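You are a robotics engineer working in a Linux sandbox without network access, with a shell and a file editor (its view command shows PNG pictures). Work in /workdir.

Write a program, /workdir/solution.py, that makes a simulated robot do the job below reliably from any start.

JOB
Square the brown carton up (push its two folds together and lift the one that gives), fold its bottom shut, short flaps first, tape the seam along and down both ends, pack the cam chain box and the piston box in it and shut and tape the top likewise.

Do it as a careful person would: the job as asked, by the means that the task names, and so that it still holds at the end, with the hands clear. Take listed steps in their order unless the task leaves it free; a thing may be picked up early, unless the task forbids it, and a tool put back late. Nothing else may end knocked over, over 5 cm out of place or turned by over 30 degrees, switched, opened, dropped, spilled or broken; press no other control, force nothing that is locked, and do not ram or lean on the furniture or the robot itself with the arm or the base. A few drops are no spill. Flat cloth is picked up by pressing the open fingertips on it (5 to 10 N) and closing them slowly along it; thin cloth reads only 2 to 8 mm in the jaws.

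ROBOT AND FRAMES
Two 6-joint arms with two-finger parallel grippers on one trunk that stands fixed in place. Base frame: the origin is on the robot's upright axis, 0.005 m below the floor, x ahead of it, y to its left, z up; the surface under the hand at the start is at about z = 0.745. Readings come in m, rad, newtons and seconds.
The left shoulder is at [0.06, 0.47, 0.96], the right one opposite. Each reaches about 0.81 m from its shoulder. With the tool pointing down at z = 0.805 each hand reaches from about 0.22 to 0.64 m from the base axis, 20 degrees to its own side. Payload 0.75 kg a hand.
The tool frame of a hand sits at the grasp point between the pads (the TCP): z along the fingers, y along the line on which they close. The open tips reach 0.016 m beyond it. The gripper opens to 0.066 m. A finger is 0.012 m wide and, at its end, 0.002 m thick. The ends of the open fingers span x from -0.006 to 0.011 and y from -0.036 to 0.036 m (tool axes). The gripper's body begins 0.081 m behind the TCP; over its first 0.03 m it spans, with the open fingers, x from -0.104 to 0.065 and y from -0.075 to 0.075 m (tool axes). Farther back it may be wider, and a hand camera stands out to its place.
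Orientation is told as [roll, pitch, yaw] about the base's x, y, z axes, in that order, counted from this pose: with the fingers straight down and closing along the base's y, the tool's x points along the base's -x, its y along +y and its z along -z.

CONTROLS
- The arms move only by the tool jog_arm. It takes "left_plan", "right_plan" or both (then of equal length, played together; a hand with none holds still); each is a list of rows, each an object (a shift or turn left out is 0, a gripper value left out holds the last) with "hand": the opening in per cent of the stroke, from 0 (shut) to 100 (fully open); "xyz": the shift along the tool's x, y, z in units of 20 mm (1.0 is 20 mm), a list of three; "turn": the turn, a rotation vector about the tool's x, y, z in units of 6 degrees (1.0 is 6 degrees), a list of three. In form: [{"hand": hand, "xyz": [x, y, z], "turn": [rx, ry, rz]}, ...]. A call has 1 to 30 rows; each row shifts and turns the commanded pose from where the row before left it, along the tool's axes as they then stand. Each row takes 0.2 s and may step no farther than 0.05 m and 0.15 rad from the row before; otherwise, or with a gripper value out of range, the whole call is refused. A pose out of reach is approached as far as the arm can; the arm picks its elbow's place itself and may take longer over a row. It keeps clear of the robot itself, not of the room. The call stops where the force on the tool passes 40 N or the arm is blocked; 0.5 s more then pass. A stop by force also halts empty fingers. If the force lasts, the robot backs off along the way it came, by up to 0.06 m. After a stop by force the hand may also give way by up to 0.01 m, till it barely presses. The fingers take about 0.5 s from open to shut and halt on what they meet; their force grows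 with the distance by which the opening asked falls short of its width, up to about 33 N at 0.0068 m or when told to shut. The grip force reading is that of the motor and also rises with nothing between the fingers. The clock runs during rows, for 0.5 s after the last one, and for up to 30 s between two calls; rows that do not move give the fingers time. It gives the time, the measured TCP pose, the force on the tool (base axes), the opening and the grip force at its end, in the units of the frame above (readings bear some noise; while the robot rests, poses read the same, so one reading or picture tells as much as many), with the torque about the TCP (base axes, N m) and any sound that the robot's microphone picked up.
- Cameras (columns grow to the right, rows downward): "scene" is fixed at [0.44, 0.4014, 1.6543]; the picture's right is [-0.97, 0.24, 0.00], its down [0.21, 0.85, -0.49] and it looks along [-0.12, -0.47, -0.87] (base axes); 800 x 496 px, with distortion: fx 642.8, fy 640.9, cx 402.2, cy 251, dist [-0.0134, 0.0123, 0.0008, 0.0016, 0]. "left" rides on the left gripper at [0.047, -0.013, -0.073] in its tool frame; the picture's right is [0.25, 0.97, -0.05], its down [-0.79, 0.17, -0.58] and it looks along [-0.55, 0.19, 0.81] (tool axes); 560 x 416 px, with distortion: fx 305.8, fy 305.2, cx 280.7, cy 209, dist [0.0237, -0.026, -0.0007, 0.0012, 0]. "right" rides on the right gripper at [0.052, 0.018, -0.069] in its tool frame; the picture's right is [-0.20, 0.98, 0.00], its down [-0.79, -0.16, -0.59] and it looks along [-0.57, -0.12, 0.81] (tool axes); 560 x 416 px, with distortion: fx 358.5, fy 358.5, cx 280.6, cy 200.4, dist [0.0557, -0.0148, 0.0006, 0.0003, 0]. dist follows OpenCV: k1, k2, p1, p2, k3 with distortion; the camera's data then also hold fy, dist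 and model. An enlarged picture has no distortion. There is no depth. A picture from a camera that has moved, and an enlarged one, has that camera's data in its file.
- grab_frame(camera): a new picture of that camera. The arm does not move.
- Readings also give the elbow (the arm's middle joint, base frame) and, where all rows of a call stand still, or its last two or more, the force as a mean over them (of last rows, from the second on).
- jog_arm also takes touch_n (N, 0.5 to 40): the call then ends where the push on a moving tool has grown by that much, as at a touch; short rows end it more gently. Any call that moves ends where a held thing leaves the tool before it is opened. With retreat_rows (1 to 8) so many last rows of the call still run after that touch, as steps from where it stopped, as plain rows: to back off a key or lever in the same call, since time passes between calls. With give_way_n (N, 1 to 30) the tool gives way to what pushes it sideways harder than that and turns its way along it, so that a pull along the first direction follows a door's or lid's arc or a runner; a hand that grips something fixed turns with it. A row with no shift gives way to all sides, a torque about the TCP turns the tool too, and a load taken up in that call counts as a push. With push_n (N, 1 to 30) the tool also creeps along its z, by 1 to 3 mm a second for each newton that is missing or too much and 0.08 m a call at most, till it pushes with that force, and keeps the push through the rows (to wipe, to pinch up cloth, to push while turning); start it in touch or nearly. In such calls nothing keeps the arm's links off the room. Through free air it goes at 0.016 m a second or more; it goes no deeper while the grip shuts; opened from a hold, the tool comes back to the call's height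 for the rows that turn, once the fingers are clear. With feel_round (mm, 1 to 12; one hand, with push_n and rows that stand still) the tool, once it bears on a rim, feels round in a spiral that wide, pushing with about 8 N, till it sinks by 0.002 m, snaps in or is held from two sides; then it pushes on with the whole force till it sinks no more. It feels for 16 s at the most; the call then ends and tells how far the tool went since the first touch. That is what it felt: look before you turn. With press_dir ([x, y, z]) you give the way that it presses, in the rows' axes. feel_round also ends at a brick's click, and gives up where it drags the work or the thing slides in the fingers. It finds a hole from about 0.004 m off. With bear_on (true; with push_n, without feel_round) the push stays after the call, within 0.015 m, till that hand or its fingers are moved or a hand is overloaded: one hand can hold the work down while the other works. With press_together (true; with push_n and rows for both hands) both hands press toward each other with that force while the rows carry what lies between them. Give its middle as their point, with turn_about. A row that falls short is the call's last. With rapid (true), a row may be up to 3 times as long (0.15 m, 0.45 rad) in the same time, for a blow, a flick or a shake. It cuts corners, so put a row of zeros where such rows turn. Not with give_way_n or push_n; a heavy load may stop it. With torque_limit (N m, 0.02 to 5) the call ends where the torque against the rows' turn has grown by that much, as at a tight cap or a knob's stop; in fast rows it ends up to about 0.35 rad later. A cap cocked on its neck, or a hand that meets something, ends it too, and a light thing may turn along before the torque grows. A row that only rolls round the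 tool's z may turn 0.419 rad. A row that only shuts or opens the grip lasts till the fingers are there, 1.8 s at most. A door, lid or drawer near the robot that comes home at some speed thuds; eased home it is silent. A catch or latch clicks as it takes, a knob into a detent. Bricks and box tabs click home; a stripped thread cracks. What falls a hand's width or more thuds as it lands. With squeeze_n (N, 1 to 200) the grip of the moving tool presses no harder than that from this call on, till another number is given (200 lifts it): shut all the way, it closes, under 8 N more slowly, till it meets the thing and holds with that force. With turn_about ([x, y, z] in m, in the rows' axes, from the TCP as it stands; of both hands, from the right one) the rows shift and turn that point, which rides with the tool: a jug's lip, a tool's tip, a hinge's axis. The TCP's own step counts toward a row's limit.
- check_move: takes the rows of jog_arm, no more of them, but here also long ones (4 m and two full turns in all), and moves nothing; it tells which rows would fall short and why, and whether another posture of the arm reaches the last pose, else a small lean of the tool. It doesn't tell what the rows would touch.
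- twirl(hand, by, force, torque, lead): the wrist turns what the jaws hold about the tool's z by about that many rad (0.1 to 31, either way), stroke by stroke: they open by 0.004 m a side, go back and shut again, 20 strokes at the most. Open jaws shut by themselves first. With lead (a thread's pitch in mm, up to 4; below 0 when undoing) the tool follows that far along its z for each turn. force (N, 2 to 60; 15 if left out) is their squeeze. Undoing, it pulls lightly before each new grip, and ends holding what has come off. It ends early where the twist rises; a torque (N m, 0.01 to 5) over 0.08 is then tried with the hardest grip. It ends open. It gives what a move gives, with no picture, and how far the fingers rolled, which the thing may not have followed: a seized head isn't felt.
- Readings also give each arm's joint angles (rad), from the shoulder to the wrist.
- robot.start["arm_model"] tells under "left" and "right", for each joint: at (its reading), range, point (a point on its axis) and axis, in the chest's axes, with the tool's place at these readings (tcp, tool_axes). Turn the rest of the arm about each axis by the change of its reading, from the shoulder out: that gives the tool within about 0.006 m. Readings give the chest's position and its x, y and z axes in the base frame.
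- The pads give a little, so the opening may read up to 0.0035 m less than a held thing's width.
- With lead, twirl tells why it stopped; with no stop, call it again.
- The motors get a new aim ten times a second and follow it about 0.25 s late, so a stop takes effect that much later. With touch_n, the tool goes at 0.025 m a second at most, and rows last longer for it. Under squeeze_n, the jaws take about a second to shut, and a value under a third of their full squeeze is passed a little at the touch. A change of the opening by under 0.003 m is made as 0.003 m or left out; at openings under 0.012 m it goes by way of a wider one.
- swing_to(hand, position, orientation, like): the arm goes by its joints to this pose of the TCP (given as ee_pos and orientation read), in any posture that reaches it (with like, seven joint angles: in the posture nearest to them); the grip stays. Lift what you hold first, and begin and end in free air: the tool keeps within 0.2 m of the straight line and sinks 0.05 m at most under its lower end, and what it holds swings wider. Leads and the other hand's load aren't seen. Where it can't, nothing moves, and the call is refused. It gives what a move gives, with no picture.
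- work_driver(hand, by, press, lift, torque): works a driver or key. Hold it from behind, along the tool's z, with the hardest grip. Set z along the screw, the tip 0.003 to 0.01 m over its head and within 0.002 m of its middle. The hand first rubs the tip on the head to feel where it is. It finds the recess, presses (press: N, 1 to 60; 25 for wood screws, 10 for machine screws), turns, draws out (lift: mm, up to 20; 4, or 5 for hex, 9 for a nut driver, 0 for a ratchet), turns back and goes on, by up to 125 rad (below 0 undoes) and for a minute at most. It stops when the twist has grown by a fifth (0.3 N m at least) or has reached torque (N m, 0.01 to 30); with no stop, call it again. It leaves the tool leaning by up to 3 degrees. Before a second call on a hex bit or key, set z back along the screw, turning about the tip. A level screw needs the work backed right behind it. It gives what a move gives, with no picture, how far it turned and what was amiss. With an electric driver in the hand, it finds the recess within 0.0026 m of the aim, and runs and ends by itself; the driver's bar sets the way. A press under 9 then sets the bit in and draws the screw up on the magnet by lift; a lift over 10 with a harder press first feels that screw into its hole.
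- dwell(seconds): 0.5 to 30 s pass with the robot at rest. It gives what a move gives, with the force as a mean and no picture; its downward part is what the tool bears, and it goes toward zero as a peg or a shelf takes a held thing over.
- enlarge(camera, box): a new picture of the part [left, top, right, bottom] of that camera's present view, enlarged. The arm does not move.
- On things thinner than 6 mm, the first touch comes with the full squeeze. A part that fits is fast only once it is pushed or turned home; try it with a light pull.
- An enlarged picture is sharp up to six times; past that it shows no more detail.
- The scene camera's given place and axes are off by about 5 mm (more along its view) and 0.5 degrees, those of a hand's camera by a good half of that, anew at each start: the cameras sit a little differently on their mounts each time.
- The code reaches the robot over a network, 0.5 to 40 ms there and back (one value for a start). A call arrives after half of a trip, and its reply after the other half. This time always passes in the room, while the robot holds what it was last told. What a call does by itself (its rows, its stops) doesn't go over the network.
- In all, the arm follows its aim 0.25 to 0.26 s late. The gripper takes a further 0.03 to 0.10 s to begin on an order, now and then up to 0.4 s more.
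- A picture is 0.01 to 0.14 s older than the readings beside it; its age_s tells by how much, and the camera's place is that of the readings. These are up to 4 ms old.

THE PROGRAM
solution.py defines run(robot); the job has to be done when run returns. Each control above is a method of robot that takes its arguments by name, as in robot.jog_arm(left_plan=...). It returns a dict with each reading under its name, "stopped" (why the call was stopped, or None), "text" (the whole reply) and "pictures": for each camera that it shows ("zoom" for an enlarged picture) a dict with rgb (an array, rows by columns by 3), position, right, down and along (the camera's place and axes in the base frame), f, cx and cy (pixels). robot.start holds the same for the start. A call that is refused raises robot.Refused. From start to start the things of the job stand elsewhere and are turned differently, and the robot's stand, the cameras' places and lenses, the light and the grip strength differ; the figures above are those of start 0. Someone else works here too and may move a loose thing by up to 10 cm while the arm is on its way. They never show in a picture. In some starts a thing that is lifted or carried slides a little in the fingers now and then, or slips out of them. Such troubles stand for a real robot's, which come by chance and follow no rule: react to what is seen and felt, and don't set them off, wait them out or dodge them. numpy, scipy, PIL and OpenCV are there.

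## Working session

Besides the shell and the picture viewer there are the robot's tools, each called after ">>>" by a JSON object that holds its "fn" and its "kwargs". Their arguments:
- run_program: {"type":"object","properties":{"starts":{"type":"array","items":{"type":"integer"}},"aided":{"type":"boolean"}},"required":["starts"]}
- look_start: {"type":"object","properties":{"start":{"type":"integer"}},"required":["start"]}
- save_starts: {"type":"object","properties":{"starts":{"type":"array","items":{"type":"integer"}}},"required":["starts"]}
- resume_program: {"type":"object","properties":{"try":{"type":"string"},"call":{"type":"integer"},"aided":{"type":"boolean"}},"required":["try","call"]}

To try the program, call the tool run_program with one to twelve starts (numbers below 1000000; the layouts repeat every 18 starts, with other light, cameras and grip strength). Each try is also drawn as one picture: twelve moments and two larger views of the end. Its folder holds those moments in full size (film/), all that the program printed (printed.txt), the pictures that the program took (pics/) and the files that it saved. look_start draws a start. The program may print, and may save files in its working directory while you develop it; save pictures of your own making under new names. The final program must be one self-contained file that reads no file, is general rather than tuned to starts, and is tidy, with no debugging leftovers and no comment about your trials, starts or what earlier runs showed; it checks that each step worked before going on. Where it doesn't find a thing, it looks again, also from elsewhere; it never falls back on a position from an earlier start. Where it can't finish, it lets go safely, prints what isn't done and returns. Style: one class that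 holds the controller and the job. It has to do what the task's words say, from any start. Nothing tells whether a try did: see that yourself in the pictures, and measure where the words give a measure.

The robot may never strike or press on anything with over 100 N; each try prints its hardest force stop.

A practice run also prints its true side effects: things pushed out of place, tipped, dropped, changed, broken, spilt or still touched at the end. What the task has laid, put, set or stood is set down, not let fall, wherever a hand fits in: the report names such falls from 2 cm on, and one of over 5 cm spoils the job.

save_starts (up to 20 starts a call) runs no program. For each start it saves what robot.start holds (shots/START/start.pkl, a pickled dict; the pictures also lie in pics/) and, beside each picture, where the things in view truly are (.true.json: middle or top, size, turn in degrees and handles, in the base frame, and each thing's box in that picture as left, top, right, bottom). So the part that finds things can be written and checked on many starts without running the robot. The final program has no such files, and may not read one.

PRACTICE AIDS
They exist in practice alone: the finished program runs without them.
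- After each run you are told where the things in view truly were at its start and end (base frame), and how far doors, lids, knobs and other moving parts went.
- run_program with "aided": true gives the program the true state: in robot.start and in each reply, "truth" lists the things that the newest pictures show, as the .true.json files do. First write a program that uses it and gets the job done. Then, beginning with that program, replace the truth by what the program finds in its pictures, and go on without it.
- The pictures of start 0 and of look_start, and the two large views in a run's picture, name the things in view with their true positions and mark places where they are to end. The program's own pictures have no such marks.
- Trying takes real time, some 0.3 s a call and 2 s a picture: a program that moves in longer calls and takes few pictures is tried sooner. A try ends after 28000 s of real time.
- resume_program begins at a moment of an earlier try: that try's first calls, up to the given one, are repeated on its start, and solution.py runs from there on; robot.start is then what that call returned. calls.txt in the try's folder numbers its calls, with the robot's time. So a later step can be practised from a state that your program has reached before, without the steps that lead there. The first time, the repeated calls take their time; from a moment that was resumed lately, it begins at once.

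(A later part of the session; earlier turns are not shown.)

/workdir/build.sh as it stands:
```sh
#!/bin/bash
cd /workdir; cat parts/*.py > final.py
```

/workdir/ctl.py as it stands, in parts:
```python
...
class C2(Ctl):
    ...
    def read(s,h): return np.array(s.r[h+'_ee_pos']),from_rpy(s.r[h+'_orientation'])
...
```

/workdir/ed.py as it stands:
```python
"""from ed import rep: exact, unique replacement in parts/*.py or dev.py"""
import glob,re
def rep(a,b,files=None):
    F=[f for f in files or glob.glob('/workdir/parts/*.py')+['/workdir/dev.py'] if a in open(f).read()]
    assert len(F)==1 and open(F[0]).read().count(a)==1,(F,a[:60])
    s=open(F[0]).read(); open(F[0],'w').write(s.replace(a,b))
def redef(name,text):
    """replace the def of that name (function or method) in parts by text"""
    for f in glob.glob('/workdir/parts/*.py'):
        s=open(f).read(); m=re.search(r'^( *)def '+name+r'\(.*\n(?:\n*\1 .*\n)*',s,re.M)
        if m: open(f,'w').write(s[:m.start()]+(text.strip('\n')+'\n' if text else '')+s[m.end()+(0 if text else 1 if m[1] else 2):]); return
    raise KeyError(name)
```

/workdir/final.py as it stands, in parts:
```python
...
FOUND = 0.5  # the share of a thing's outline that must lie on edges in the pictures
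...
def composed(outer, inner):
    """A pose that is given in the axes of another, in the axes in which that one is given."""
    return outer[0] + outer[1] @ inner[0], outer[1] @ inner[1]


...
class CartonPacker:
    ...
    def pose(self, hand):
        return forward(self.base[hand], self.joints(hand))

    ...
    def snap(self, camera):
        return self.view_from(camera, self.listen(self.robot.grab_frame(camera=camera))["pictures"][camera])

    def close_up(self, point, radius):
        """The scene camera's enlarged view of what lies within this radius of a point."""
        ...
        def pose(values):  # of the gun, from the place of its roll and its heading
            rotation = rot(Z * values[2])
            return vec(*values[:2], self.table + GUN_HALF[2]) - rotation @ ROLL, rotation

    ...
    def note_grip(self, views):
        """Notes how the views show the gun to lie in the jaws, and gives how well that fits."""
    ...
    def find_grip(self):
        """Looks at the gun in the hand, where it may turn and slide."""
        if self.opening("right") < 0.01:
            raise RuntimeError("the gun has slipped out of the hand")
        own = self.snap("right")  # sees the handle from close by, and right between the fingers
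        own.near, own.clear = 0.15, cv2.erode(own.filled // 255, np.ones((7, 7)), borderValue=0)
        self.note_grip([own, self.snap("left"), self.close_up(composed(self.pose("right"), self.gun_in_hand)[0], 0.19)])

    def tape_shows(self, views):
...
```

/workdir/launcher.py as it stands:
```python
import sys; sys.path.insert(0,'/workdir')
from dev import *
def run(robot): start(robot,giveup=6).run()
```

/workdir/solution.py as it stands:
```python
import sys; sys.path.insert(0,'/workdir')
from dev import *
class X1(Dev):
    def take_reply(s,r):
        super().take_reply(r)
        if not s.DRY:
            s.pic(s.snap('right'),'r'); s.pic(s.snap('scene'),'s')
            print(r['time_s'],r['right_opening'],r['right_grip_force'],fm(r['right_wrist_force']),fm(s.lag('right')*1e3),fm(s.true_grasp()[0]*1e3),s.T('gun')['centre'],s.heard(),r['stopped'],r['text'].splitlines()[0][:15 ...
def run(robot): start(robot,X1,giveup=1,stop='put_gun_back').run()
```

```bash
cd /workdir && python3 - <<'E'
from ed import *
rep('''        self.note_grip([own, self.snap("left"), self.close_up(composed(self.pose("right"), self.gun_in_hand)[0], 0.19)])
''','''        views = [own, self.snap("left"), self.close_up(composed(self.pose("right"), self.gun_in_hand)[0], 0.19)]
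        if self.note_grip(views) <= FOUND:
            raise RuntimeError("the gun has slid too far in the jaws")
''')
E
./build.sh; grep -n "slid too far" final.py; cat parts/15_cameras.py; cp launcher.py solution.py; python3 dry.py 093_start70 2>&1 | tail -3
```

```text
1140:            raise RuntimeError("the gun has slid too far in the jaws")
    # ------------------------------------------------------------------------------ cameras
    def snap(self, camera):
        return self.view_from(camera, self.listen(self.robot.grab_frame(camera=camera))["pictures"][camera])

    def close_up(self, point, radius):
        """The scene camera's enlarged view of what lies within this radius of a point."""
        whole = self.view_from("scene", self.robot.start["pictures"]["scene"])
        pixel, depth = project(whole, point)
        size = vec(*whole.clear.shape[::-1])
        half = np.minimum(radius * whole.focal / depth, size / 2)
        box = np.clip(pixel, half, size - half) + np.outer((-1, 1), half)
        return self.view_from("scene", self.listen(self.robot.enlarge(camera="scene", box=box.astype(int).ravel().tolist()))["pictures"]["zoom"])

    def view_from(self, camera, picture):
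        """The picture freed of distortion, with the joints' readings at this moment."""
        lens = np.array([[picture["f"], 0, picture["cx"]], [0, picture.get("fy", picture["f"]), picture["cy"]], [0, 0, 1]])
        view = SimpleNamespace(camera=camera, focal=lens.diagonal()[:2], centre=lens[:2, 2], edges=None, near=0.33,
                               readings={hand: self.joints(hand) - self.offset[hand] for hand in HANDS})
        view.rgb, view.filled = (cv2.undistort(layer, lens, vec(*picture.get("dist", np.zeros(5))))
                                 for layer in (picture["rgb"], np.full(picture["rgb"].shape[:2], 255, np.uint8)))
        self.locate(view)
        self.mask_arms(view)
        return view

    def locate(self, view, play=0):
        """Works out where the view's camera truly was."""
        camera = view.camera
        carrier = forward(self.base[camera], view.readings[camera] + self.offset[camera] + play) if camera in HANDS else ORIGIN
        view.eye, view.axes = composed(carrier, self.mount[camera])

    def mask_arms(self, view):
        """Marks the pixels that no part of the arms hides."""
        view.clear = view.filled // 255
        for hand in HANDS:
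            q = view.readings[hand] + self.offset[hand]
            (position, rotation), (_, shoulder, elbow, *_), _ = chain(self.base[hand], q)
            balls = np.vstack([self.arm_balls(hand, q)[-7 if hand == view.camera else len(self.held[hand]):],
                               np.c_[np.linspace(shoulder - 0.08 * Z, elbow, 8), np.full(8, 0.045)]])
            for pixel, depth, radius in zip(*project(view, balls[:, :3]), balls[:, 3] + 0.008):
                if depth > radius + 0.03:
                    cv2.circle(view.clear, pixel.astype(int).tolist(), int(view.focal[0] * radius / depth), 0, -1)
            for side in (-1, 1):
                pixels, depth = project(view, position + (FINGER_CORNERS + self.opening(hand) / 2 * Y) * vec(1, side, 1) @ rotation.T)
                if depth.min() > 0:
                    cv2.fillConvexPoly(view.clear, cv2.convexHull(pixels.astype("i4")), 0)
        view.clear = cv2.erode(view.clear, np.ones((7, 7)), borderValue=0)

    def look(self, hand, eye, target, rolls=range(0, 360, 30), wrist=0):
        """Takes the hand's camera to a place and faces the target. Gives a list of that view, empty if there is no way."""
        along, (place, axes) = unit(target - eye), self.mount[hand]
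        other_arm, options = self.arm_balls(OTHER[hand], self.goal[OTHER[hand]]), []
        for roll in rolls:
            rotation = frame(along, np.cross(along, Z)) @ rot(Z * roll * DEG) @ rot(-X * 5 * DEG) @ axes.T  # above the fingers
            options += [q for q in self.postures(hand, (eye - rotation @ place, rotation))
                        if q[4] * wrist >= 0 and abs(q[4]) > 0.25 and q[2] > 0.75 and self.clearances(hand, q, other_arm).min() > 0.02]
        if not options:
            return []
        easiest = min(options, key=lambda q: abs(q - self.goal[hand]).sum())
        self.travel(hand, [forward(self.base[hand], easiest)], wrist=easiest[4])
        if hand in self.carried or self.opening(hand) > 0.06:
            self.dwell(0.5)
        else:
            self.grip(hand, 100)
        return [self.snap(hand)]

    def overview(self, hand):
        """Views from above of the hand's half of the table."""
        stations = {"left": ((0.48, 0.42), (0.22, 0.2), (0, -0.1)), "right": ((-0.55, -0.55), (-0.3, -0.2))}[hand]
        return [view for y, target in stations for view in self.look(hand, vec(0.32, y, 1.2), vec(0.42, target, 0.75))]

    def rest(self, hand):
        """Takes the hand up and out to its own side."""
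        self.travel(hand, [(vec(0.3, 0.6 * SIDE[hand], 1.1), frame(toward(-Z, X, 20), -X))], wrist=1)

    def calibrate(self, views):
        """Finds the joints' offsets and the cameras' mounts with which all views agree on where things are.

        This is a bundle adjustment. Gives the points that it used.
        """
        points, sightings = match_features(views)
        if len(points) < 60:
            raise RuntimeError("the cameras see too little to calibrate the arms")
        seen_in, point = sightings[:, :2].T.astype(int)
        flat = np.array([(pixel - views[i].centre) / views[i].focal for i, pixel in zip(seen_in, sightings[:, 2:])])
        spreads = {camera: np.repeat(spread, 3) for camera, spread in MOUNT_SPREAD.items()} | dict.fromkeys(range(len(views)), PLAY_SPREAD)
        for hand in HANDS:
            spreads[hand, "offset"], spreads[hand, "base"] = OFFSET_SPREAD, BASE_SPREAD
        slot, prior = {key: k for k, key in enumerate(spreads)}, np.concatenate(list(spreads.values())) ** -2.0
        change, offset, base, mount = np.zeros((len(slot), 6)), self.offset, self.base, self.mount
        for tolerance in np.maximum(0.05 * 0.75 ** np.arange(24), 0.002):
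            effect = np.zeros((len(views), 6, len(slot), 6))  # of the unknowns on the place and turn of each view
            for i, view in enumerate(views):
                self.locate(view, change[slot[i]])
                effect[i, :, slot[view.camera]] = np.kron(np.eye(2), view.axes)
                if view.camera in HANDS:
                    _, pivots, axes = chain(self.base[view.camera], view.readings[view.camera] + self.offset[view.camera])
                    effect[i, :, slot[i]] = effect[i, :, slot[view.camera, "offset"]] = np.c_[np.cross(axes, view.eye - pivots), axes].T
                    effect[i, :, slot[view.camera, "base"]] = np.eye(6) + np.kron([[0, 1], [0, 0]], skew(pivots[0] - view.eye))
            axes = np.array([view.axes for view in views])[seen_in]
            sight = points[point] - np.array([view.eye for view in views])[seen_in]
            local = np.einsum("nji,nj->ni", axes, sight)
            depth = np.maximum(local[:, 2:], 0.05)
            error = local[:, :2] / depth - flat
            weight = (tolerance ** 2 + (error ** 2).sum(1, keepdims=True)) ** -0.5
            by_point = (axes[:, :, :2] - axes[:, :, 2:] * (local[:, :2] / depth)[:, None]).swapaxes(1, 2) * (weight / depth)[:, None]
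            by_rest = np.concatenate([-by_point, by_point @ skew(sight)], 2) @ effect.reshape(len(views), 6, -1)[seen_in]
            rest = np.concatenate([by_rest, (error * weight)[..., None]], 2)
            sums = np.zeros((len(points), 3, 3 + rest.shape[2]))
            np.add.at(sums, point, by_point.swapaxes(1, 2) @ np.concatenate([by_point, rest], 2))
            follows = np.linalg.solve(sums[..., :3] + 10 * np.eye(3), sums[..., 3:])  # the points are eliminated first
            rest = (rest - by_point @ follows[point]).reshape(-1, rest.shape[2])
            normal = rest.T @ rest
            step = -np.linalg.solve(normal[:-1, :-1] + np.diag(prior), normal[:-1, -1] + prior * change.ravel())
            points, change = points - follows @ np.r_[step, 1], change + step.reshape(-1, 6)
            self.offset = {hand: offset[hand] + change[slot[hand, "offset"]] for hand in HANDS}
            self.base = {hand: nudged(base[hand], change[slot[hand, "base"]]) for hand in HANDS}
            self.mount = {camera: nudged(mount[camera], change[slot[camera]]) for camera in mount}
        if np.median(norm(error)) > 0.003:
            raise RuntimeError("the cameras' views do not agree")
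        return points[np.bincount(point, norm(error) < 0.003) >= 3]

093_start70 ok fold_long_flaps  l.Ft:6;take_gun  r.right:-4;tape_seam  r.arm:-0 l.arm:-1;put_gun_back  r.right:-6;packC  l.Fm:-4;packP  l.Fm:5;take_gun  r.right:-4;tape_seam  r.deck:4 r.arm:-1 l.arm:-2;put_gun_back  r.right:-6
```

```bash
cd /workdir && ./build.sh && cp final.py solution.py && rm -rf bak/parts_097 && cp -r parts bak/parts_097 && python3 -m pyflakes solution.py; python3 -c "import ast;ast.parse(open('solution.py').read())"; df -h /workdir | tail -1
```

```text
/dev/vda        252G   18G   64G  23% /
python3.13: No module named pyflakes
```

>>> {"fn": "run_program", "kwargs": {"starts": [90,91,92,93,94,95,96,97,98,99,100,101], "aided": false}}

```text
start 90: the program ran to its end; ended at 1475 s after 726 calls; force stops 0; side effects: none; picture: runs/097_start90/film.png
truly, at the start (base frame, m): brown carton middle [0.364, -0.133, 0.747], turned -97.0 degrees; cam chain box middle [0.354, 0.149, 0.759], turned -94.0 degrees; brown carton inside top [0.32, -0.128, 0.834], turned -97.0 degrees; piston box middle [0.491, 0.141, 0.77], turned 86.0 degrees; brown carton back wall middle [0.345, -0.302, 0.757], turned to 178.0 degrees (shut 90.0, open 0.0); brown carton back top flap middle [0.438, -0.313, 0.757], turned to 0.0 degrees (shut 90.0, open 0.0); brown carton left wall middle [0.368, -0.098, 0.754], turned to 2.0 degrees (shut 90.0, open 0.0); brown carton front top flap middle [0.458, -0.144, 0.747], turned to 0.0 degrees (shut 90.0, open 0.0); brown carton back bottom flap middle [0.251, -0.291, 0.757], turned to 0.0 degrees (shut 90.0, open 0.0); brown carton left top flap middle [0.458, -0.108, 0.754], turned to 0.0 degrees (shut 90.0, open 0.0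); brown carton front bottom flap middle [0.271, -0.122, 0.747], turned to 0.0 degrees (shut 90.0, open 0.0); brown carton left bottom flap middle [0.279, -0.087, 0.754], turned to 0.0 degrees (shut 90.0, open 0.0); carton leaflet middle [0.67, -0.22, 0.878], turned -119.0 degrees; red tape gun middle [0.394, -0.51, 0.774], turned 25.0 degrees
truly, at the end (base frame, m): brown carton middle [0.415, -0.026, 0.798], turned -52.0 degrees; red tape gun middle [0.393, -0.507, 0.774], turned 24.0 degrees; blue work t-shirt middle [0.473, -0.783, 0.791], its own corners (two of the hem, then the upper outer ends) [[0.414, -0.872, 0.747], [0.437, -0.844, 0.747], [0.495, -0.885, 0.776], [0.481, -0.882, 0.749]], the middle of its top edge [0.504, -0.729, 0.824], 12% lying open
truly, parts that move: brown carton back wall turns from 90 (shut) to 0 (open) degrees: 178 at the start, 47.5 to 178 on the way, 92.2 at the end; brown carton back top flap turns from 90 (shut) to 0 (open) degrees: 0 at the start, -2.5 to 90.3 on the way, 90.2 at the end; brown carton left wall turns from 90 (shut) to 0 (open) degrees: 2 at the start, 2 to 132.5 on the way, 87.8 at the end; brown carton front top flap turns from 90 (shut) to 0 (open) degrees: 0 at the start, -0.1 to 90.3 on the way, 90.3 at the end; brown carton back bottom flap turns from 90 (shut) to 0 (open) degrees: 0 at the start, 0 to 90.3 on the way, 90 at the end; brown carton left top flap turns from 90 (shut) to 0 (open) degrees: 0 at the start, 0 to 152.1 on the way, 92.9 at the end; brown carton front bottom flap turns from 90 (shut) to 0 (open) degrees: 0 at the start, 0 to 90.3 on the way, 90 at the end; brown carton left bottom flap turns from 90 (shut) to 0 (open) degrees: 0 at the start, 0 to 150.6 on the way, 89.8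 at the end
The carton is packed and taped.

start 91: the program ran to its end; ended at 1519 s after 761 calls; force stops 0; side effects: none; picture: runs/097_start91/film.png
truly, at the start (base frame, m): brown carton middle [0.497, -0.258, 0.749], turned -125.0 degrees; cam chain box middle [0.376, 0.102, 0.76], turned 91.0 degrees; brown carton inside top [0.461, -0.232, 0.835], turned -125.0 degrees; piston box middle [0.536, 0.017, 0.772], turned 150.0 degrees; brown carton back wall middle [0.398, -0.397, 0.758], turned to 178.0 degrees (shut 90.0, open 0.0); brown carton back top flap middle [0.475, -0.451, 0.758], turned to 0.0 degrees (shut 90.0, open 0.0); brown carton back bottom flap middle [0.322, -0.342, 0.758], turned to 0.0 degrees (shut 90.0, open 0.0); brown carton front top flap middle [0.573, -0.313, 0.749], turned to 0.0 degrees (shut 90.0, open 0.0); brown carton left wall middle [0.517, -0.23, 0.755], turned to 2.0 degrees (shut 90.0, open 0.0); brown carton left top flap middle [0.591, -0.282, 0.755], turned to 0.0 degrees (shut 90.0, open 0.0); brown carton front bottom flap middle [0.42, -0.204, 0.749], turned to 0.0 degrees (shut 90.0, open 0.0); brown carton left bottom flap middle [0.444, -0.177, 0.755], turned to 0.0 degrees (shut 90.0, open 0.0); red tape gun middle [0.447, -0.693, 0.776], turned 27.0 degrees; carton leaflet middle [0.78, -0.328, 0.879], turned -108.0 degrees
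truly, at the end (base frame, m): brown carton middle [0.459, -0.014, 0.799], turned -48.0 degrees; red tape gun middle [0.45, -0.693, 0.776], turned 26.0 degrees
truly, parts that move: brown carton back wall turns from 90 (shut) to 0 (open) degrees: 178 at the start, 48.9 to 178 on the way, 92.1 at the end; brown carton back top flap turns from 90 (shut) to 0 (open) degrees: 0 at the start, -2.2 to 90.3 on the way, 90.2 at the end; brown carton back bottom flap turns from 90 (shut) to 0 (open) degrees: 0 at the start, 0 to 90.3 on the way, 90 at the end; brown carton front top flap turns from 90 (shut) to 0 (open) degrees: 0 at the start, 0 to 90.3 on the way, 90.3 at the end; brown carton left wall turns from 90 (shut) to 0 (open) degrees: 2 at the start, 2 to 131.1 on the way, 87.9 at the end; brown carton left top flap turns from 90 (shut) to 0 (open) degrees: 0 at the start, 0 to 152.1 on the way, 93 at the end; brown carton front bottom flap turns from 90 (shut) to 0 (open) degrees: 0 at the start, 0 to 90.3 on the way, 90 at the end; brown carton left bottom flap turns from 90 (shut) to 0 (open) degrees: 0 at the start, 0 to 147.8 on the way, 89.7 at the end
The carton is packed and taped.

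start 92: the program ran to its end; ended at 1434 s after 716 calls; force stops 0; side effects: none; picture: runs/097_start92/film.png
truly, at the start (base frame, m): brown carton middle [0.295, -0.158, 0.742], turned -87.0 degrees; cam chain box middle [0.333, 0.177, 0.754], turned -95.0 degrees; brown carton inside top [0.251, -0.161, 0.829], turned -87.0 degrees; piston box middle [0.464, 0.18, 0.765], turned -123.0 degrees; brown carton back top flap middle [0.398, -0.323, 0.752], turned to 0.0 degrees (shut 90.0, open 0.0); brown carton back wall middle [0.304, -0.328, 0.752], turned to 178.0 degrees (shut 90.0, open 0.0); brown carton right top flap middle [0.396, -0.358, 0.745], turned to -0.0 degrees (shut 90.0, open 0.0); brown carton right wall middle [0.306, -0.363, 0.745], turned to 2.0 degrees (shut 90.0, open 0.0); brown carton front top flap middle [0.389, -0.153, 0.742], turned to 0.0 degrees (shut 90.0, open 0.0); brown carton left top flap middle [0.383, -0.119, 0.749], turned to 0.0 degrees (shut 90.0, open 0.0); brown carton left wall middle [0.293, -0.123, 0.749], turned to 2.0 degrees (shut 90.0, open 0.0); brown carton back bottom flap middle [0.211, -0.333, 0.752], turned to 0.0 degrees (shut 90.0, open 0.0); brown carton right bottom flap middle [0.216, -0.368, 0.745], turned to -0.0 degrees (shut 90.0, open 0.0); brown carton front bottom flap middle [0.202, -0.163, 0.742], turned to 0.0 degrees (shut 90.0, open 0.0); brown carton left bottom flap middle [0.204, -0.128, 0.749], turned to 0.0 degrees (shut 90.0, open 0.0); red tape gun middle [0.464, -0.524, 0.769], turned 9.0 degrees
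truly, at the end (base frame, m): brown carton middle [0.445, -0.019, 0.793], turned -50.0 degrees; red tape gun middle [0.468, -0.523, 0.769], turned 9.0 degrees; blue work t-shirt middle [0.533, -0.749, 0.786], its own corners (two of the hem, then the upper outer ends) [[0.485, -0.845, 0.742], [0.505, -0.814, 0.742], [0.567, -0.848, 0.771], [0.553, -0.846, 0.744]], the middle of its top edge [0.558, -0.692, 0.819], 12% lying open
truly, parts that move: brown carton back top flap turns from 90 (shut) to 0 (open) degrees: 0 at the start, -2.3 to 90.3 on the way, 90.2 at the end; brown carton back wall turns from 90 (shut) to 0 (open) degrees: 178 at the start, 48.3 to 178 on the way, 92.2 at the end; brown carton right top flap turns from 90 (shut) to 0 (open) degrees: -0 at the start, -0 to 148 on the way, 90.3 at the end; brown carton right wall turns from 90 (shut) to 0 (open) degrees: 2 at the start, 2 to 131.7 on the way, 87.8 at the end; brown carton front top flap turns from 90 (shut) to 0 (open) degrees: 0 at the start, -0.2 to 90.1 on the way, 90.1 at the end; brown carton left top flap turns from 90 (shut) to 0 (open) degrees: 0 at the start, 0 to 154.5 on the way, 94.4 at the end; brown carton left wall turns from 90 (shut) to 0 (open) degrees: 2 at the start, 2 to 131.7 on the way, 87.8 at the end; brown carton back bottom flap turns from 90 (shut) to 0 (open) degrees: 0 at the start, 0 to 90.3 on the way, 90 at the end
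The carton is packed and taped.

start 93: the program ran to its end; ended at 1471 s after 725 calls; force stops 0; side effects: none; picture: runs/097_start93/film.png
truly, at the start (base frame, m): brown carton middle [0.43, -0.106, 0.733], turned -80.0 degrees; cam chain box middle [0.368, 0.182, 0.745], turned -74.0 degrees; brown carton inside top [0.386, -0.114, 0.82], turned -80.0 degrees; piston box middle [0.574, 0.228, 0.756], turned -116.0 degrees; brown carton front bottom flap middle [0.338, -0.123, 0.733], turned to 0.0 degrees (shut 90.0, open 0.0); brown carton left bottom flap middle [0.335, -0.087, 0.74], turned to 0.0 degrees (shut 90.0, open 0.0); brown carton back bottom flap middle [0.368, -0.29, 0.743], turned to 0.0 degrees (shut 90.0, open 0.0); brown carton left wall middle [0.424, -0.071, 0.74], turned to 2.0 degrees (shut 90.0, open 0.0); brown carton back wall middle [0.46, -0.273, 0.743], turned to 178.0 degrees (shut 90.0, open 0.0); brown carton front top flap middle [0.522, -0.089, 0.733], turned to 0.0 degrees (shut 90.0, open 0.0); brown carton left top flap middle [0.512, -0.055, 0.74], turned to 0.0 degrees (shut 90.0, open 0.0); brown carton back top flap middle [0.552, -0.256, 0.743], turned to 0.0 degrees (shut 90.0, open 0.0); red tape gun middle [0.442, -0.512, 0.761], turned 15.0 degrees
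truly, at the end (base frame, m): brown carton middle [0.462, -0.02, 0.784], turned -50.0 degrees; red tape gun middle [0.443, -0.512, 0.761], turned 16.0 degrees
truly, parts that move: brown carton front bottom flap turns from 90 (shut) to 0 (open) degrees: 0 at the start, 0 to 90.3 on the way, 90 at the end; brown carton left bottom flap turns from 90 (shut) to 0 (open) degrees: 0 at the start, 0 to 150.8 on the way, 89.7 at the end; brown carton back bottom flap turns from 90 (shut) to 0 (open) degrees: 0 at the start, 0 to 90.3 on the way, 90 at the end; brown carton left wall turns from 90 (shut) to 0 (open) degrees: 2 at the start, 2 to 131.5 on the way, 88.1 at the end; brown carton back wall turns from 90 (shut) to 0 (open) degrees: 178 at the start, 48.5 to 178 on the way, 91.9 at the end; brown carton front top flap turns from 90 (shut) to 0 (open) degrees: 0 at the start, 0 to 90.3 on the way, 90.3 at the end; brown carton left top flap turns from 90 (shut) to 0 (open) degrees: 0 at the start, 0 to 153.8 on the way, 93.9 at the end; brown carton back top flap turns from 90 (shut) to 0 (open) degrees: 0 at the start, -1.7 to 90.3 on the way, 90.2 at the end
Trouble: the cam chain box is no longer where it was.
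The carton is packed and taped.

start 94: the program ran to its end; ended at 1456 s after 730 calls; force stops 0; side effects: none; picture: runs/097_start94/film.png
truly, at the start (base frame, m): brown carton middle [0.372, -0.147, 0.743], turned -98.0 degrees; cam chain box middle [0.385, 0.217, 0.755], turned 124.0 degrees; brown carton inside top [0.328, -0.141, 0.83], turned -98.0 degrees; piston box middle [0.521, 0.166, 0.767], turned 78.0 degrees; brown carton left bottom flap middle [0.288, -0.1, 0.75], turned to 0.0 degrees (shut 90.0, open 0.0); brown carton left wall middle [0.377, -0.112, 0.75], turned to 2.0 degrees (shut 90.0, open 0.0); brown carton front bottom flap middle [0.279, -0.134, 0.743], turned to 0.0 degrees (shut 90.0, open 0.0); brown carton left top flap middle [0.466, -0.125, 0.75], turned to 0.0 degrees (shut 90.0, open 0.0); brown carton front top flap middle [0.465, -0.16, 0.743], turned to 0.0 degrees (shut 90.0, open 0.0); brown carton back bottom flap middle [0.255, -0.302, 0.753], turned to 0.0 degrees (shut 90.0, open 0.0); brown carton back wall middle [0.348, -0.315, 0.753], turned to 178.0 degrees (shut 90.0, open 0.0); brown carton back top flap middle [0.441, -0.329, 0.753], turned to 0.0 degrees (shut 90.0, open 0.0)
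truly, at the end (base frame, m): brown carton middle [0.451, -0.014, 0.794], turned -48.0 degrees; red tape gun middle [0.449, -0.561, 0.771], turned -1.0 degrees; blue work t-shirt middle [0.531, -0.806, 0.787], its own corners (two of the hem, then the upper outer ends) [[0.473, -0.895, 0.743], [0.496, -0.867, 0.743], [0.554, -0.908, 0.772], [0.54, -0.905, 0.745]], the middle of its top edge [0.562, -0.752, 0.82], 12% lying open
truly, parts that move: brown carton left bottom flap turns from 90 (shut) to 0 (open) degrees: 0 at the start, 0 to 150.2 on the way, 89.7 at the end; brown carton left wall turns from 90 (shut) to 0 (open) degrees: 2 at the start, 2 to 131.3 on the way, 88 at the end; brown carton front bottom flap turns from 90 (shut) to 0 (open) degrees: 0 at the start, 0 to 90.3 on the way, 90 at the end; brown carton left top flap turns from 90 (shut) to 0 (open) degrees: 0 at the start, 0 to 149.5 on the way, 91.2 at the end; brown carton front top flap turns from 90 (shut) to 0 (open) degrees: 0 at the start, -0.2 to 90.3 on the way, 90.3 at the end; brown carton back bottom flap turns from 90 (shut) to 0 (open) degrees: 0 at the start, 0 to 90.3 on the way, 90 at the end; brown carton back wall turns from 90 (shut) to 0 (open) degrees: 178 at the start, 48.7 to 178 on the way, 92 at the end; brown carton back top flap turns from 90 (shut) to 0 (open) degrees: 0 at the start, -2.5 to 90.3 on the way, 90.2 at the end
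The carton is packed and taped.

start 95: the program ran to its end; ended at 1451 s after 715 calls; force stops 0; side effects: none; picture: runs/097_start95/film.png
truly, at the start (base frame, m): brown carton middle [0.422, -0.101, 0.742], turned -87.0 degrees; cam chain box middle [0.325, 0.145, 0.753], turned 5.0 degrees; brown carton inside top [0.377, -0.103, 0.828], turned -87.0 degrees; piston box middle [0.479, 0.146, 0.764], turned -108.0 degrees; brown carton front bottom flap middle [0.328, -0.106, 0.742], turned to 0.0 degrees (shut 90.0, open 0.0); brown carton left bottom flap middle [0.33, -0.071, 0.749], turned to 0.0 degrees (shut 90.0, open 0.0); brown carton back bottom flap middle [0.337, -0.276, 0.751], turned to 0.0 degrees (shut 90.0, open 0.0); brown carton left wall middle [0.42, -0.066, 0.749], turned to 2.0 degrees (shut 90.0, open 0.0); brown carton back wall middle [0.431, -0.271, 0.751], turned to 178.0 degrees (shut 90.0, open 0.0); brown carton right bottom flap middle [0.343, -0.311, 0.745], turned to -0.0 degrees (shut 90.0, open 0.0); brown carton right wall middle [0.433, -0.306, 0.745], turned to 2.0 degrees (shut 90.0, open 0.0); brown carton left top flap middle [0.509, -0.061, 0.749], turned to 0.0 degrees (shut 90.0, open 0.0); brown carton front top flap middle [0.515, -0.096, 0.742], turned to 0.0 degrees (shut 90.0, open 0.0); brown carton back top flap middle [0.525, -0.265, 0.751], turned to 0.0 degrees (shut 90.0, open 0.0); brown carton right top flap middle [0.523, -0.301, 0.745], turned to -0.0 degrees (shut 90.0, open 0.0)
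truly, at the end (base frame, m): brown carton middle [0.462, -0.01, 0.792], turned -48.0 degrees; red tape gun middle [0.5, -0.514, 0.769], turned -9.0 degrees
truly, parts that move: brown carton front bottom flap turns from 90 (shut) to 0 (open) degrees: 0 at the start, 0 to 90.3 on the way, 90 at the end; brown carton left bottom flap turns from 90 (shut) to 0 (open) degrees: 0 at the start, 0 to 147 on the way, 89.7 at the end; brown carton back bottom flap turns from 90 (shut) to 0 (open) degrees: 0 at the start, 0 to 90.2 on the way, 90 at the end; brown carton left wall turns from 90 (shut) to 0 (open) degrees: 2 at the start, 2 to 130.8 on the way, 88 at the end; brown carton back wall turns from 90 (shut) to 0 (open) degrees: 178 at the start, 49.2 to 178 on the way, 92 at the end; brown carton right bottom flap turns from 90 (shut) to 0 (open) degrees: -0 at the start, -0 to 147.8 on the way, 89.7 at the end; brown carton right wall turns from 90 (shut) to 0 (open) degrees: 2 at the start, 2 to 130.8 on the way, 88 at the end; brown carton left top flap turns from 90 (shut) to 0 (open) degrees: 0 at the start, 0 to 152.1 on the way, 92.9 at the end
The carton is packed and taped.

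start 96: the program ran to its end; ended at 1472 s after 732 calls; force stops 0; side effects: none; picture: runs/097_start96/film.png
truly, at the start (base frame, m): brown carton middle [0.392, -0.082, 0.745], turned -64.0 degrees; cam chain box middle [0.279, 0.212, 0.757], turned -91.0 degrees; brown carton inside top [0.352, -0.101, 0.831], turned -64.0 degrees; piston box middle [0.379, 0.214, 0.769], turned 114.0 degrees; brown carton left bottom flap middle [0.295, -0.09, 0.752], turned to 0.0 degrees (shut 90.0, open 0.0); brown carton front bottom flap middle [0.307, -0.123, 0.745], turned to 0.0 degrees (shut 90.0, open 0.0); brown carton left wall middle [0.376, -0.05, 0.752], turned to 2.0 degrees (shut 90.0, open 0.0); brown carton back bottom flap middle [0.382, -0.276, 0.754], turned to 0.0 degrees (shut 90.0, open 0.0); brown carton left top flap middle [0.457, -0.011, 0.752], turned to 0.0 degrees (shut 90.0, open 0.0); brown carton front top flap middle [0.476, -0.04, 0.745], turned to 0.0 degrees (shut 90.0, open 0.0); brown carton back wall middle [0.467, -0.234, 0.754], turned to 178.0 degrees (shut 90.0, open 0.0); brown carton back top flap middle [0.551, -0.193, 0.754], turned to 0.0 degrees (shut 90.0, open 0.0)
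truly, at the end (base frame, m): brown carton middle [0.462, -0.014, 0.795], turned -49.0 degrees; red tape gun middle [0.465, -0.498, 0.772], turned 13.0 degrees; yellow towel middle [0.537, 0.454, 0.775], its own corners [[0.499, 0.445, 0.748], [0.448, 0.374, 0.766], [0.556, 0.338, 0.802], [0.597, 0.571, 0.762]], 26% lying open; blue towel tub middle [0.514, 0.451, 0.771], turned -85.0 degrees
truly, parts that move: brown carton left bottom flap turns from 90 (shut) to 0 (open) degrees: 0 at the start, 0 to 148.4 on the way, 89.7 at the end; brown carton front bottom flap turns from 90 (shut) to 0 (open) degrees: 0 at the start, 0 to 90.3 on the way, 90 at the end; brown carton left wall turns from 90 (shut) to 0 (open) degrees: 2 at the start, 2 to 131.2 on the way, 88.4 at the end; brown carton back bottom flap turns from 90 (shut) to 0 (open) degrees: 0 at the start, 0 to 90.3 on the way, 90 at the end; brown carton left top flap turns from 90 (shut) to 0 (open) degrees: 0 at the start, 0 to 151 on the way, 92.1 at the end; brown carton front top flap turns from 90 (shut) to 0 (open) degrees: 0 at the start, -0.3 to 90 on the way, 90 at the end; brown carton back wall turns from 90 (shut) to 0 (open) degrees: 178 at the start, 48.8 to 178 on the way, 91.6 at the end; brown carton back top flap turns from 90 (shut) to 0 (open) degrees: 0 at the start, -2.7 to 90.3 on the way, 90.2 at the end
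The carton is packed and taped.

start 97: the program ran to its end; ended at 1548 s after 769 calls; force stops 0; side effects: none; picture: runs/097_start97/film.png
truly, at the start (base frame, m): brown carton middle [0.41, -0.241, 0.746], turned -112.0 degrees; cam chain box middle [0.371, -0.027, 0.758], turned 129.0 degrees; brown carton inside top [0.369, -0.224, 0.833], turned -112.0 degrees; piston box middle [0.475, -0.024, 0.769], turned -16.0 degrees; brown carton left bottom flap middle [0.339, -0.175, 0.753], turned to 0.0 degrees (shut 90.0, open 0.0); brown carton front bottom flap middle [0.323, -0.206, 0.746], turned to 0.0 degrees (shut 90.0, open 0.0); brown carton left wall middle [0.423, -0.208, 0.753], turned to 2.0 degrees (shut 90.0, open 0.0); brown carton back bottom flap middle [0.26, -0.364, 0.756], turned to 0.0 degrees (shut 90.0, open 0.0); brown carton back wall middle [0.348, -0.399, 0.756], turned to 178.0 degrees (shut 90.0, open 0.0); brown carton left top flap middle [0.507, -0.241, 0.753], turned to 0.0 degrees (shut 90.0, open 0.0); brown carton back top flap middle [0.435, -0.433, 0.756], turned to 0.0 degrees (shut 90.0, open 0.0); brown carton front top flap middle [0.497, -0.275, 0.746], turned to 0.0 degrees (shut 90.0, open 0.0); blue towel tub middle [0.695, 0.201, 0.774], turned -105.0 degrees
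truly, at the end (base frame, m): brown carton middle [0.464, -0.015, 0.797], turned -50.0 degrees; red tape gun middle [0.317, -0.705, 0.773], turned -14.0 degrees
truly, parts that move: brown carton left bottom flap turns from 90 (shut) to 0 (open) degrees: 0 at the start, 0 to 148.8 on the way, 89.7 at the end; brown carton front bottom flap turns from 90 (shut) to 0 (open) degrees: 0 at the start, 0 to 90.3 on the way, 90 at the end; brown carton left wall turns from 90 (shut) to 0 (open) degrees: 2 at the start, 2 to 131.4 on the way, 87.9 at the end; brown carton back bottom flap turns from 90 (shut) to 0 (open) degrees: 0 at the start, 0 to 90.3 on the way, 90 at the end; brown carton back wall turns from 90 (shut) to 0 (open) degrees: 178 at the start, 48.6 to 178 on the way, 92.1 at the end; brown carton left top flap turns from 90 (shut) to 0 (open) degrees: 0 at the start, 0 to 152.5 on the way, 93.1 at the end; brown carton back top flap turns from 90 (shut) to 0 (open) degrees: 0 at the start, -2.8 to 90.3 on the way, 90.2 at the end; brown carton front top flap turns from 90 (shut) to 0 (open) degrees: 0 at the start, -0.3 to 90.3 on the way, 90.3 at the end
Trouble: the piston box is no longer where it was.
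The carton is packed and taped.

start 98: the program ran to its end; ended at 1535 s after 776 calls; force stops 1, the hardest at 40 N; side effects: towel tub was pushed out of place; picture: runs/097_start98/film.png
truly, at the start (base frame, m): brown carton middle [0.419, -0.091, 0.752], turned -81.0 degrees; cam chain box middle [0.359, 0.222, 0.763], turned -66.0 degrees; brown carton inside top [0.374, -0.098, 0.838], turned -81.0 degrees; piston box middle [0.459, 0.171, 0.774], turned 125.0 degrees; brown carton left bottom flap middle [0.324, -0.071, 0.758], turned to 0.0 degrees (shut 90.0, open 0.0); brown carton front bottom flap middle [0.326, -0.106, 0.752], turned to 0.0 degrees (shut 90.0, open 0.0); brown carton left wall middle [0.413, -0.056, 0.758], turned to 2.0 degrees (shut 90.0, open 0.0); brown carton back bottom flap middle [0.353, -0.274, 0.761], turned to 0.0 degrees (shut 90.0, open 0.0); brown carton back wall middle [0.445, -0.259, 0.761], turned to 178.0 degrees (shut 90.0, open 0.0); brown carton left top flap middle [0.502, -0.042, 0.758], turned to 0.0 degrees (shut 90.0, open 0.0); brown carton right bottom flap middle [0.362, -0.308, 0.755], turned to -0.0 degrees (shut 90.0, open 0.0); brown carton right wall middle [0.451, -0.294, 0.755], turned to 2.0 degrees (shut 90.0, open 0.0); brown carton front top flap middle [0.511, -0.076, 0.752], turned to 0.0 degrees (shut 90.0, open 0.0); brown carton back top flap middle [0.538, -0.244, 0.761], turned to 0.0 degrees (shut 90.0, open 0.0); brown carton right top flap middle [0.54, -0.279, 0.755], turned to -0.0 degrees (shut 90.0, open 0.0)
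truly, at the end (base frame, m): brown carton middle [0.464, -0.007, 0.802], turned -47.0 degrees; red tape gun middle [0.492, -0.476, 0.779], turned 32.0 degrees
truly, parts that move: brown carton left bottom flap turns from 90 (shut) to 0 (open) degrees: 0 at the start, 0 to 148.9 on the way, 89.7 at the end; brown carton front bottom flap turns from 90 (shut) to 0 (open) degrees: 0 at the start, 0 to 90.3 on the way, 90 at the end; brown carton left wall turns from 90 (shut) to 0 (open) degrees: 2 at the start, 2 to 131.9 on the way, 88.6 at the end; brown carton back bottom flap turns from 90 (shut) to 0 (open) degrees: 0 at the start, 0 to 90.3 on the way, 90 at the end; brown carton back wall turns from 90 (shut) to 0 (open) degrees: 178 at the start, 48.1 to 178 on the way, 91.4 at the end; brown carton left top flap turns from 90 (shut) to 0 (open) degrees: 0 at the start, 0 to 148.4 on the way, 90.4 at the end; brown carton right bottom flap turns from 90 (shut) to 0 (open) degrees: -0 at the start, -0 to 145.6 on the way, 89.7 at the end; brown carton right wall turns from 90 (shut) to 0 (open) degrees: 2 at the start, 2 to 131.9 on the way, 88.6 at the end
Trouble: a move was stopped (stopped in row 4 (left hand): the force on the tool passed its limit at 40 N (the readings are from after the stop); the commanded pose is now the measured one).
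The carton is packed and taped.

start 99: the program ran to its end; ended at 1526 s after 772 calls; force stops 0; side effects: none; picture: runs/097_start99/film.png
truly, at the start (base frame, m): brown carton middle [0.443, -0.109, 0.743], turned -85.0 degrees; cam chain box middle [0.352, 0.145, 0.755], turned 153.0 degrees; brown carton inside top [0.398, -0.114, 0.83], turned -85.0 degrees; piston box middle [0.432, 0.219, 0.767], turned -69.0 degrees; brown carton left bottom flap middle [0.35, -0.083, 0.75], turned to 0.0 degrees (shut 90.0, open 0.0); brown carton front bottom flap middle [0.349, -0.118, 0.743], turned to 0.0 degrees (shut 90.0, open 0.0); brown carton left wall middle [0.439, -0.074, 0.75], turned to 2.0 degrees (shut 90.0, open 0.0); brown carton back bottom flap middle [0.365, -0.287, 0.753], turned to 0.0 degrees (shut 90.0, open 0.0); brown carton back wall middle [0.458, -0.279, 0.753], turned to 178.0 degrees (shut 90.0, open 0.0); brown carton left top flap middle [0.529, -0.066, 0.75], turned to 0.0 degrees (shut 90.0, open 0.0); brown carton front top flap middle [0.536, -0.101, 0.743], turned to 0.0 degrees (shut 90.0, open 0.0); brown carton back top flap middle [0.552, -0.27, 0.753], turned to 0.0 degrees (shut 90.0, open 0.0); carton leaflet middle [0.755, -0.116, 0.874], turned -91.0 degrees
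truly, at the end (base frame, m): brown carton middle [0.461, -0.015, 0.794], turned -50.0 degrees
truly, parts that move: brown carton left bottom flap turns from 90 (shut) to 0 (open) degrees: 0 at the start, 0 to 148 on the way, 89.7 at the end; brown carton front bottom flap turns from 90 (shut) to 0 (open) degrees: 0 at the start, 0 to 90.3 on the way, 90 at the end; brown carton left wall turns from 90 (shut) to 0 (open) degrees: 2 at the start, 2 to 131.9 on the way, 87.8 at the end; brown carton back bottom flap turns from 90 (shut) to 0 (open) degrees: 0 at the start, 0 to 90.3 on the way, 90 at the end; brown carton back wall turns from 90 (shut) to 0 (open) degrees: 178 at the start, 48.1 to 178 on the way, 92.2 at the end; brown carton left top flap turns from 90 (shut) to 0 (open) degrees: 0 at the start, 0 to 155.2 on the way, 94.8 at the end; brown carton front top flap turns from 90 (shut) to 0 (open) degrees: 0 at the start, -0.3 to 90.3 on the way, 90.3 at the end; brown carton back top flap turns from 90 (shut) to 0 (open) degrees: 0 at the start, -2 to 90.3 on the way, 90.2 at the end
Trouble: the piston box is no longer where it was.
The carton is packed and taped.

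start 100: the program ran to its end; ended at 1474 s after 748 calls; force stops 0; side effects: none; picture: runs/097_start100/film.png
truly, at the start (base frame, m): brown carton middle [0.312, -0.116, 0.738], turned -95.0 degrees; cam chain box middle [0.375, 0.271, 0.75], turned 168.0 degrees; brown carton inside top [0.267, -0.112, 0.825], turned -95.0 degrees; piston box middle [0.533, 0.183, 0.761], turned -110.0 degrees; brown carton left wall middle [0.315, -0.081, 0.745], turned to 2.0 degrees (shut 90.0, open 0.0); brown carton left top flap middle [0.404, -0.089, 0.745], turned to 0.0 degrees (shut 90.0, open 0.0); brown carton front top flap middle [0.405, -0.124, 0.738], turned to 0.0 degrees (shut 90.0, open 0.0); brown carton left bottom flap middle [0.225, -0.073, 0.745], turned to 0.0 degrees (shut 90.0, open 0.0); brown carton front bottom flap middle [0.218, -0.108, 0.738], turned to 0.0 degrees (shut 90.0, open 0.0); brown carton back wall middle [0.297, -0.285, 0.748], turned to 178.0 degrees (shut 90.0, open 0.0); brown carton back top flap middle [0.391, -0.293, 0.748], turned to 0.0 degrees (shut 90.0, open 0.0); brown carton back bottom flap middle [0.204, -0.277, 0.748], turned to 0.0 degrees (shut 90.0, open 0.0); carton leaflet middle [0.66, -0.109, 0.869], turned -98.0 degrees
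truly, at the end (base frame, m): brown carton middle [0.411, -0.035, 0.789], turned -54.0 degrees; blue work t-shirt middle [0.418, -0.725, 0.782], its own corners (two of the hem, then the upper outer ends) [[0.355, -0.811, 0.738], [0.379, -0.785, 0.738], [0.435, -0.828, 0.767], [0.421, -0.824, 0.74]], the middle of its top edge [0.452, -0.673, 0.815], 13% lying open; red tape gun middle [0.373, -0.472, 0.765], turned -24.0 degrees
truly, parts that move: brown carton left wall turns from 90 (shut) to 0 (open) degrees: 2 at the start, 2 to 132.9 on the way, 87.8 at the end; brown carton left top flap turns from 90 (shut) to 0 (open) degrees: 0 at the start, 0 to 153.2 on the way, 93.6 at the end; brown carton front top flap turns from 90 (shut) to 0 (open) degrees: 0 at the start, -0.3 to 90.4 on the way, 90.4 at the end; brown carton left bottom flap turns from 90 (shut) to 0 (open) degrees: 0 at the start, 0 to 151 on the way, 89.7 at the end; brown carton front bottom flap turns from 90 (shut) to 0 (open) degrees: 0 at the start, 0 to 90.3 on the way, 90 at the end; brown carton back wall turns from 90 (shut) to 0 (open) degrees: 178 at the start, 47.1 to 178 on the way, 92.2 at the end; brown carton back top flap turns from 90 (shut) to 0 (open) degrees: 0 at the start, -3.1 to 90.3 on the way, 90.2 at the end; brown carton back bottom flap turns from 90 (shut) to 0 (open) degrees: 0 at the start, 0 to 90.3 on the way, 90 at the end
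Trouble: the cam chain box is no longer where it was.
The carton is packed and taped.

start 101: the program ran to its end; ended at 1387 s after 684 calls; force stops 0; side effects: none; picture: runs/097_start101/film.png
truly, at the start (base frame, m): cam chain box middle [0.256, 0.292, 0.749], turned -129.0 degrees; brown carton inside top [0.337, -0.023, 0.824], turned -85.0 degrees; piston box middle [0.37, 0.272, 0.761], turned 125.0 degrees; brown carton left bottom flap middle [0.289, 0.008, 0.744], turned to 0.0 degrees (shut 90.0, open 0.0); brown carton front bottom flap middle [0.288, -0.027, 0.737], turned to 0.0 degrees (shut 90.0, open 0.0); brown carton left wall middle [0.378, 0.017, 0.744], turned to 2.0 degrees (shut 90.0, open 0.0); brown carton back bottom flap middle [0.304, -0.196, 0.747], turned to 0.0 degrees (shut 90.0, open 0.0); brown carton left top flap middle [0.468, 0.025, 0.744], turned to 0.0 degrees (shut 90.0, open 0.0); brown carton back wall middle [0.398, -0.187, 0.747], turned to 178.0 degrees (shut 90.0, open 0.0); brown carton front top flap middle [0.475, -0.009, 0.737], turned to 0.0 degrees (shut 90.0, open 0.0); brown carton right bottom flap middle [0.311, -0.231, 0.74], turned to -0.0 degrees (shut 90.0, open 0.0); brown carton right wall middle [0.401, -0.223, 0.74], turned to 2.0 degrees (shut 90.0, open 0.0); brown carton back top flap middle [0.491, -0.178, 0.747], turned to 0.0 degrees (shut 90.0, open 0.0); blue towel tub middle [0.433, 0.574, 0.765], turned -75.0 degrees; yellow towel middle [0.459, 0.583, 0.766], its own corners [[0.422, 0.566, 0.74], [0.383, 0.485, 0.759], [0.429, 0.525, 0.768], [0.51, 0.718, 0.762]], 25% lying open; brown carton right top flap middle [0.49, -0.214, 0.74], turned to -0.0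 degrees (shut 90.0, open 0.0)
truly, at the end (base frame, m): brown carton middle [0.464, -0.017, 0.788], turned -49.0 degrees; yellow towel middle [0.459, 0.583, 0.766], its own corners [[0.422, 0.566, 0.74], [0.383, 0.485, 0.759], [0.429, 0.525, 0.768], [0.51, 0.718, 0.762]], 25% lying open; blue towel tub middle [0.433, 0.574, 0.765], turned -75.0 degrees
truly, parts that move: brown carton left bottom flap turns from 90 (shut) to 0 (open) degrees: 0 at the start, 0 to 151.2 on the way, 89.7 at the end; brown carton front bottom flap turns from 90 (shut) to 0 (open) degrees: 0 at the start, 0 to 90.3 on the way, 90 at the end; brown carton left wall turns from 90 (shut) to 0 (open) degrees: 2 at the start, 2 to 132.1 on the way, 87.8 at the end; brown carton back bottom flap turns from 90 (shut) to 0 (open) degrees: 0 at the start, 0 to 90.3 on the way, 90 at the end; brown carton left top flap turns from 90 (shut) to 0 (open) degrees: 0 at the start, 0 to 154.1 on the way, 94.1 at the end; brown carton back wall turns from 90 (shut) to 0 (open) degrees: 178 at the start, 47.9 to 178 on the way, 92.2 at the end; brown carton front top flap turns from 90 (shut) to 0 (open) degrees: 0 at the start, 0 to 90.4 on the way, 90.4 at the end; brown carton right bottom flap turns from 90 (shut) to 0 (open) degrees: -0 at the start, -0 to 148.1 on the way, 89.7 at the end
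The carton is packed and taped.
```

```bash
cd /workdir; ls runs/097_start98 runs/097_start98/film; ls runs/097_start98/pics | wc -l; grep -n -i "stop" runs/097_start98/calls.txt | cut -c1-300 | head; sed -n 1,5p runs/097_start98/calls.txt | cut -c1-300
```

```text
runs/097_start98:
calls.txt
film
film.png
pics
printed.txt
solution.py

runs/097_start98/film:
00_0s.png
01_100s.png
02_237s.png
03_457s.png
04_619s.png
05_809s.png
06_965s.png
07_1106s.png
08_1174s.png
09_1239s.png
10_1363s.png
11_1535s.png
464
1 0.0 s grab_frame
2 0.8 s swing_to
3 1.5 s swing_to
4 8.1 s jog_arm
5 9.4 s jog_arm
```

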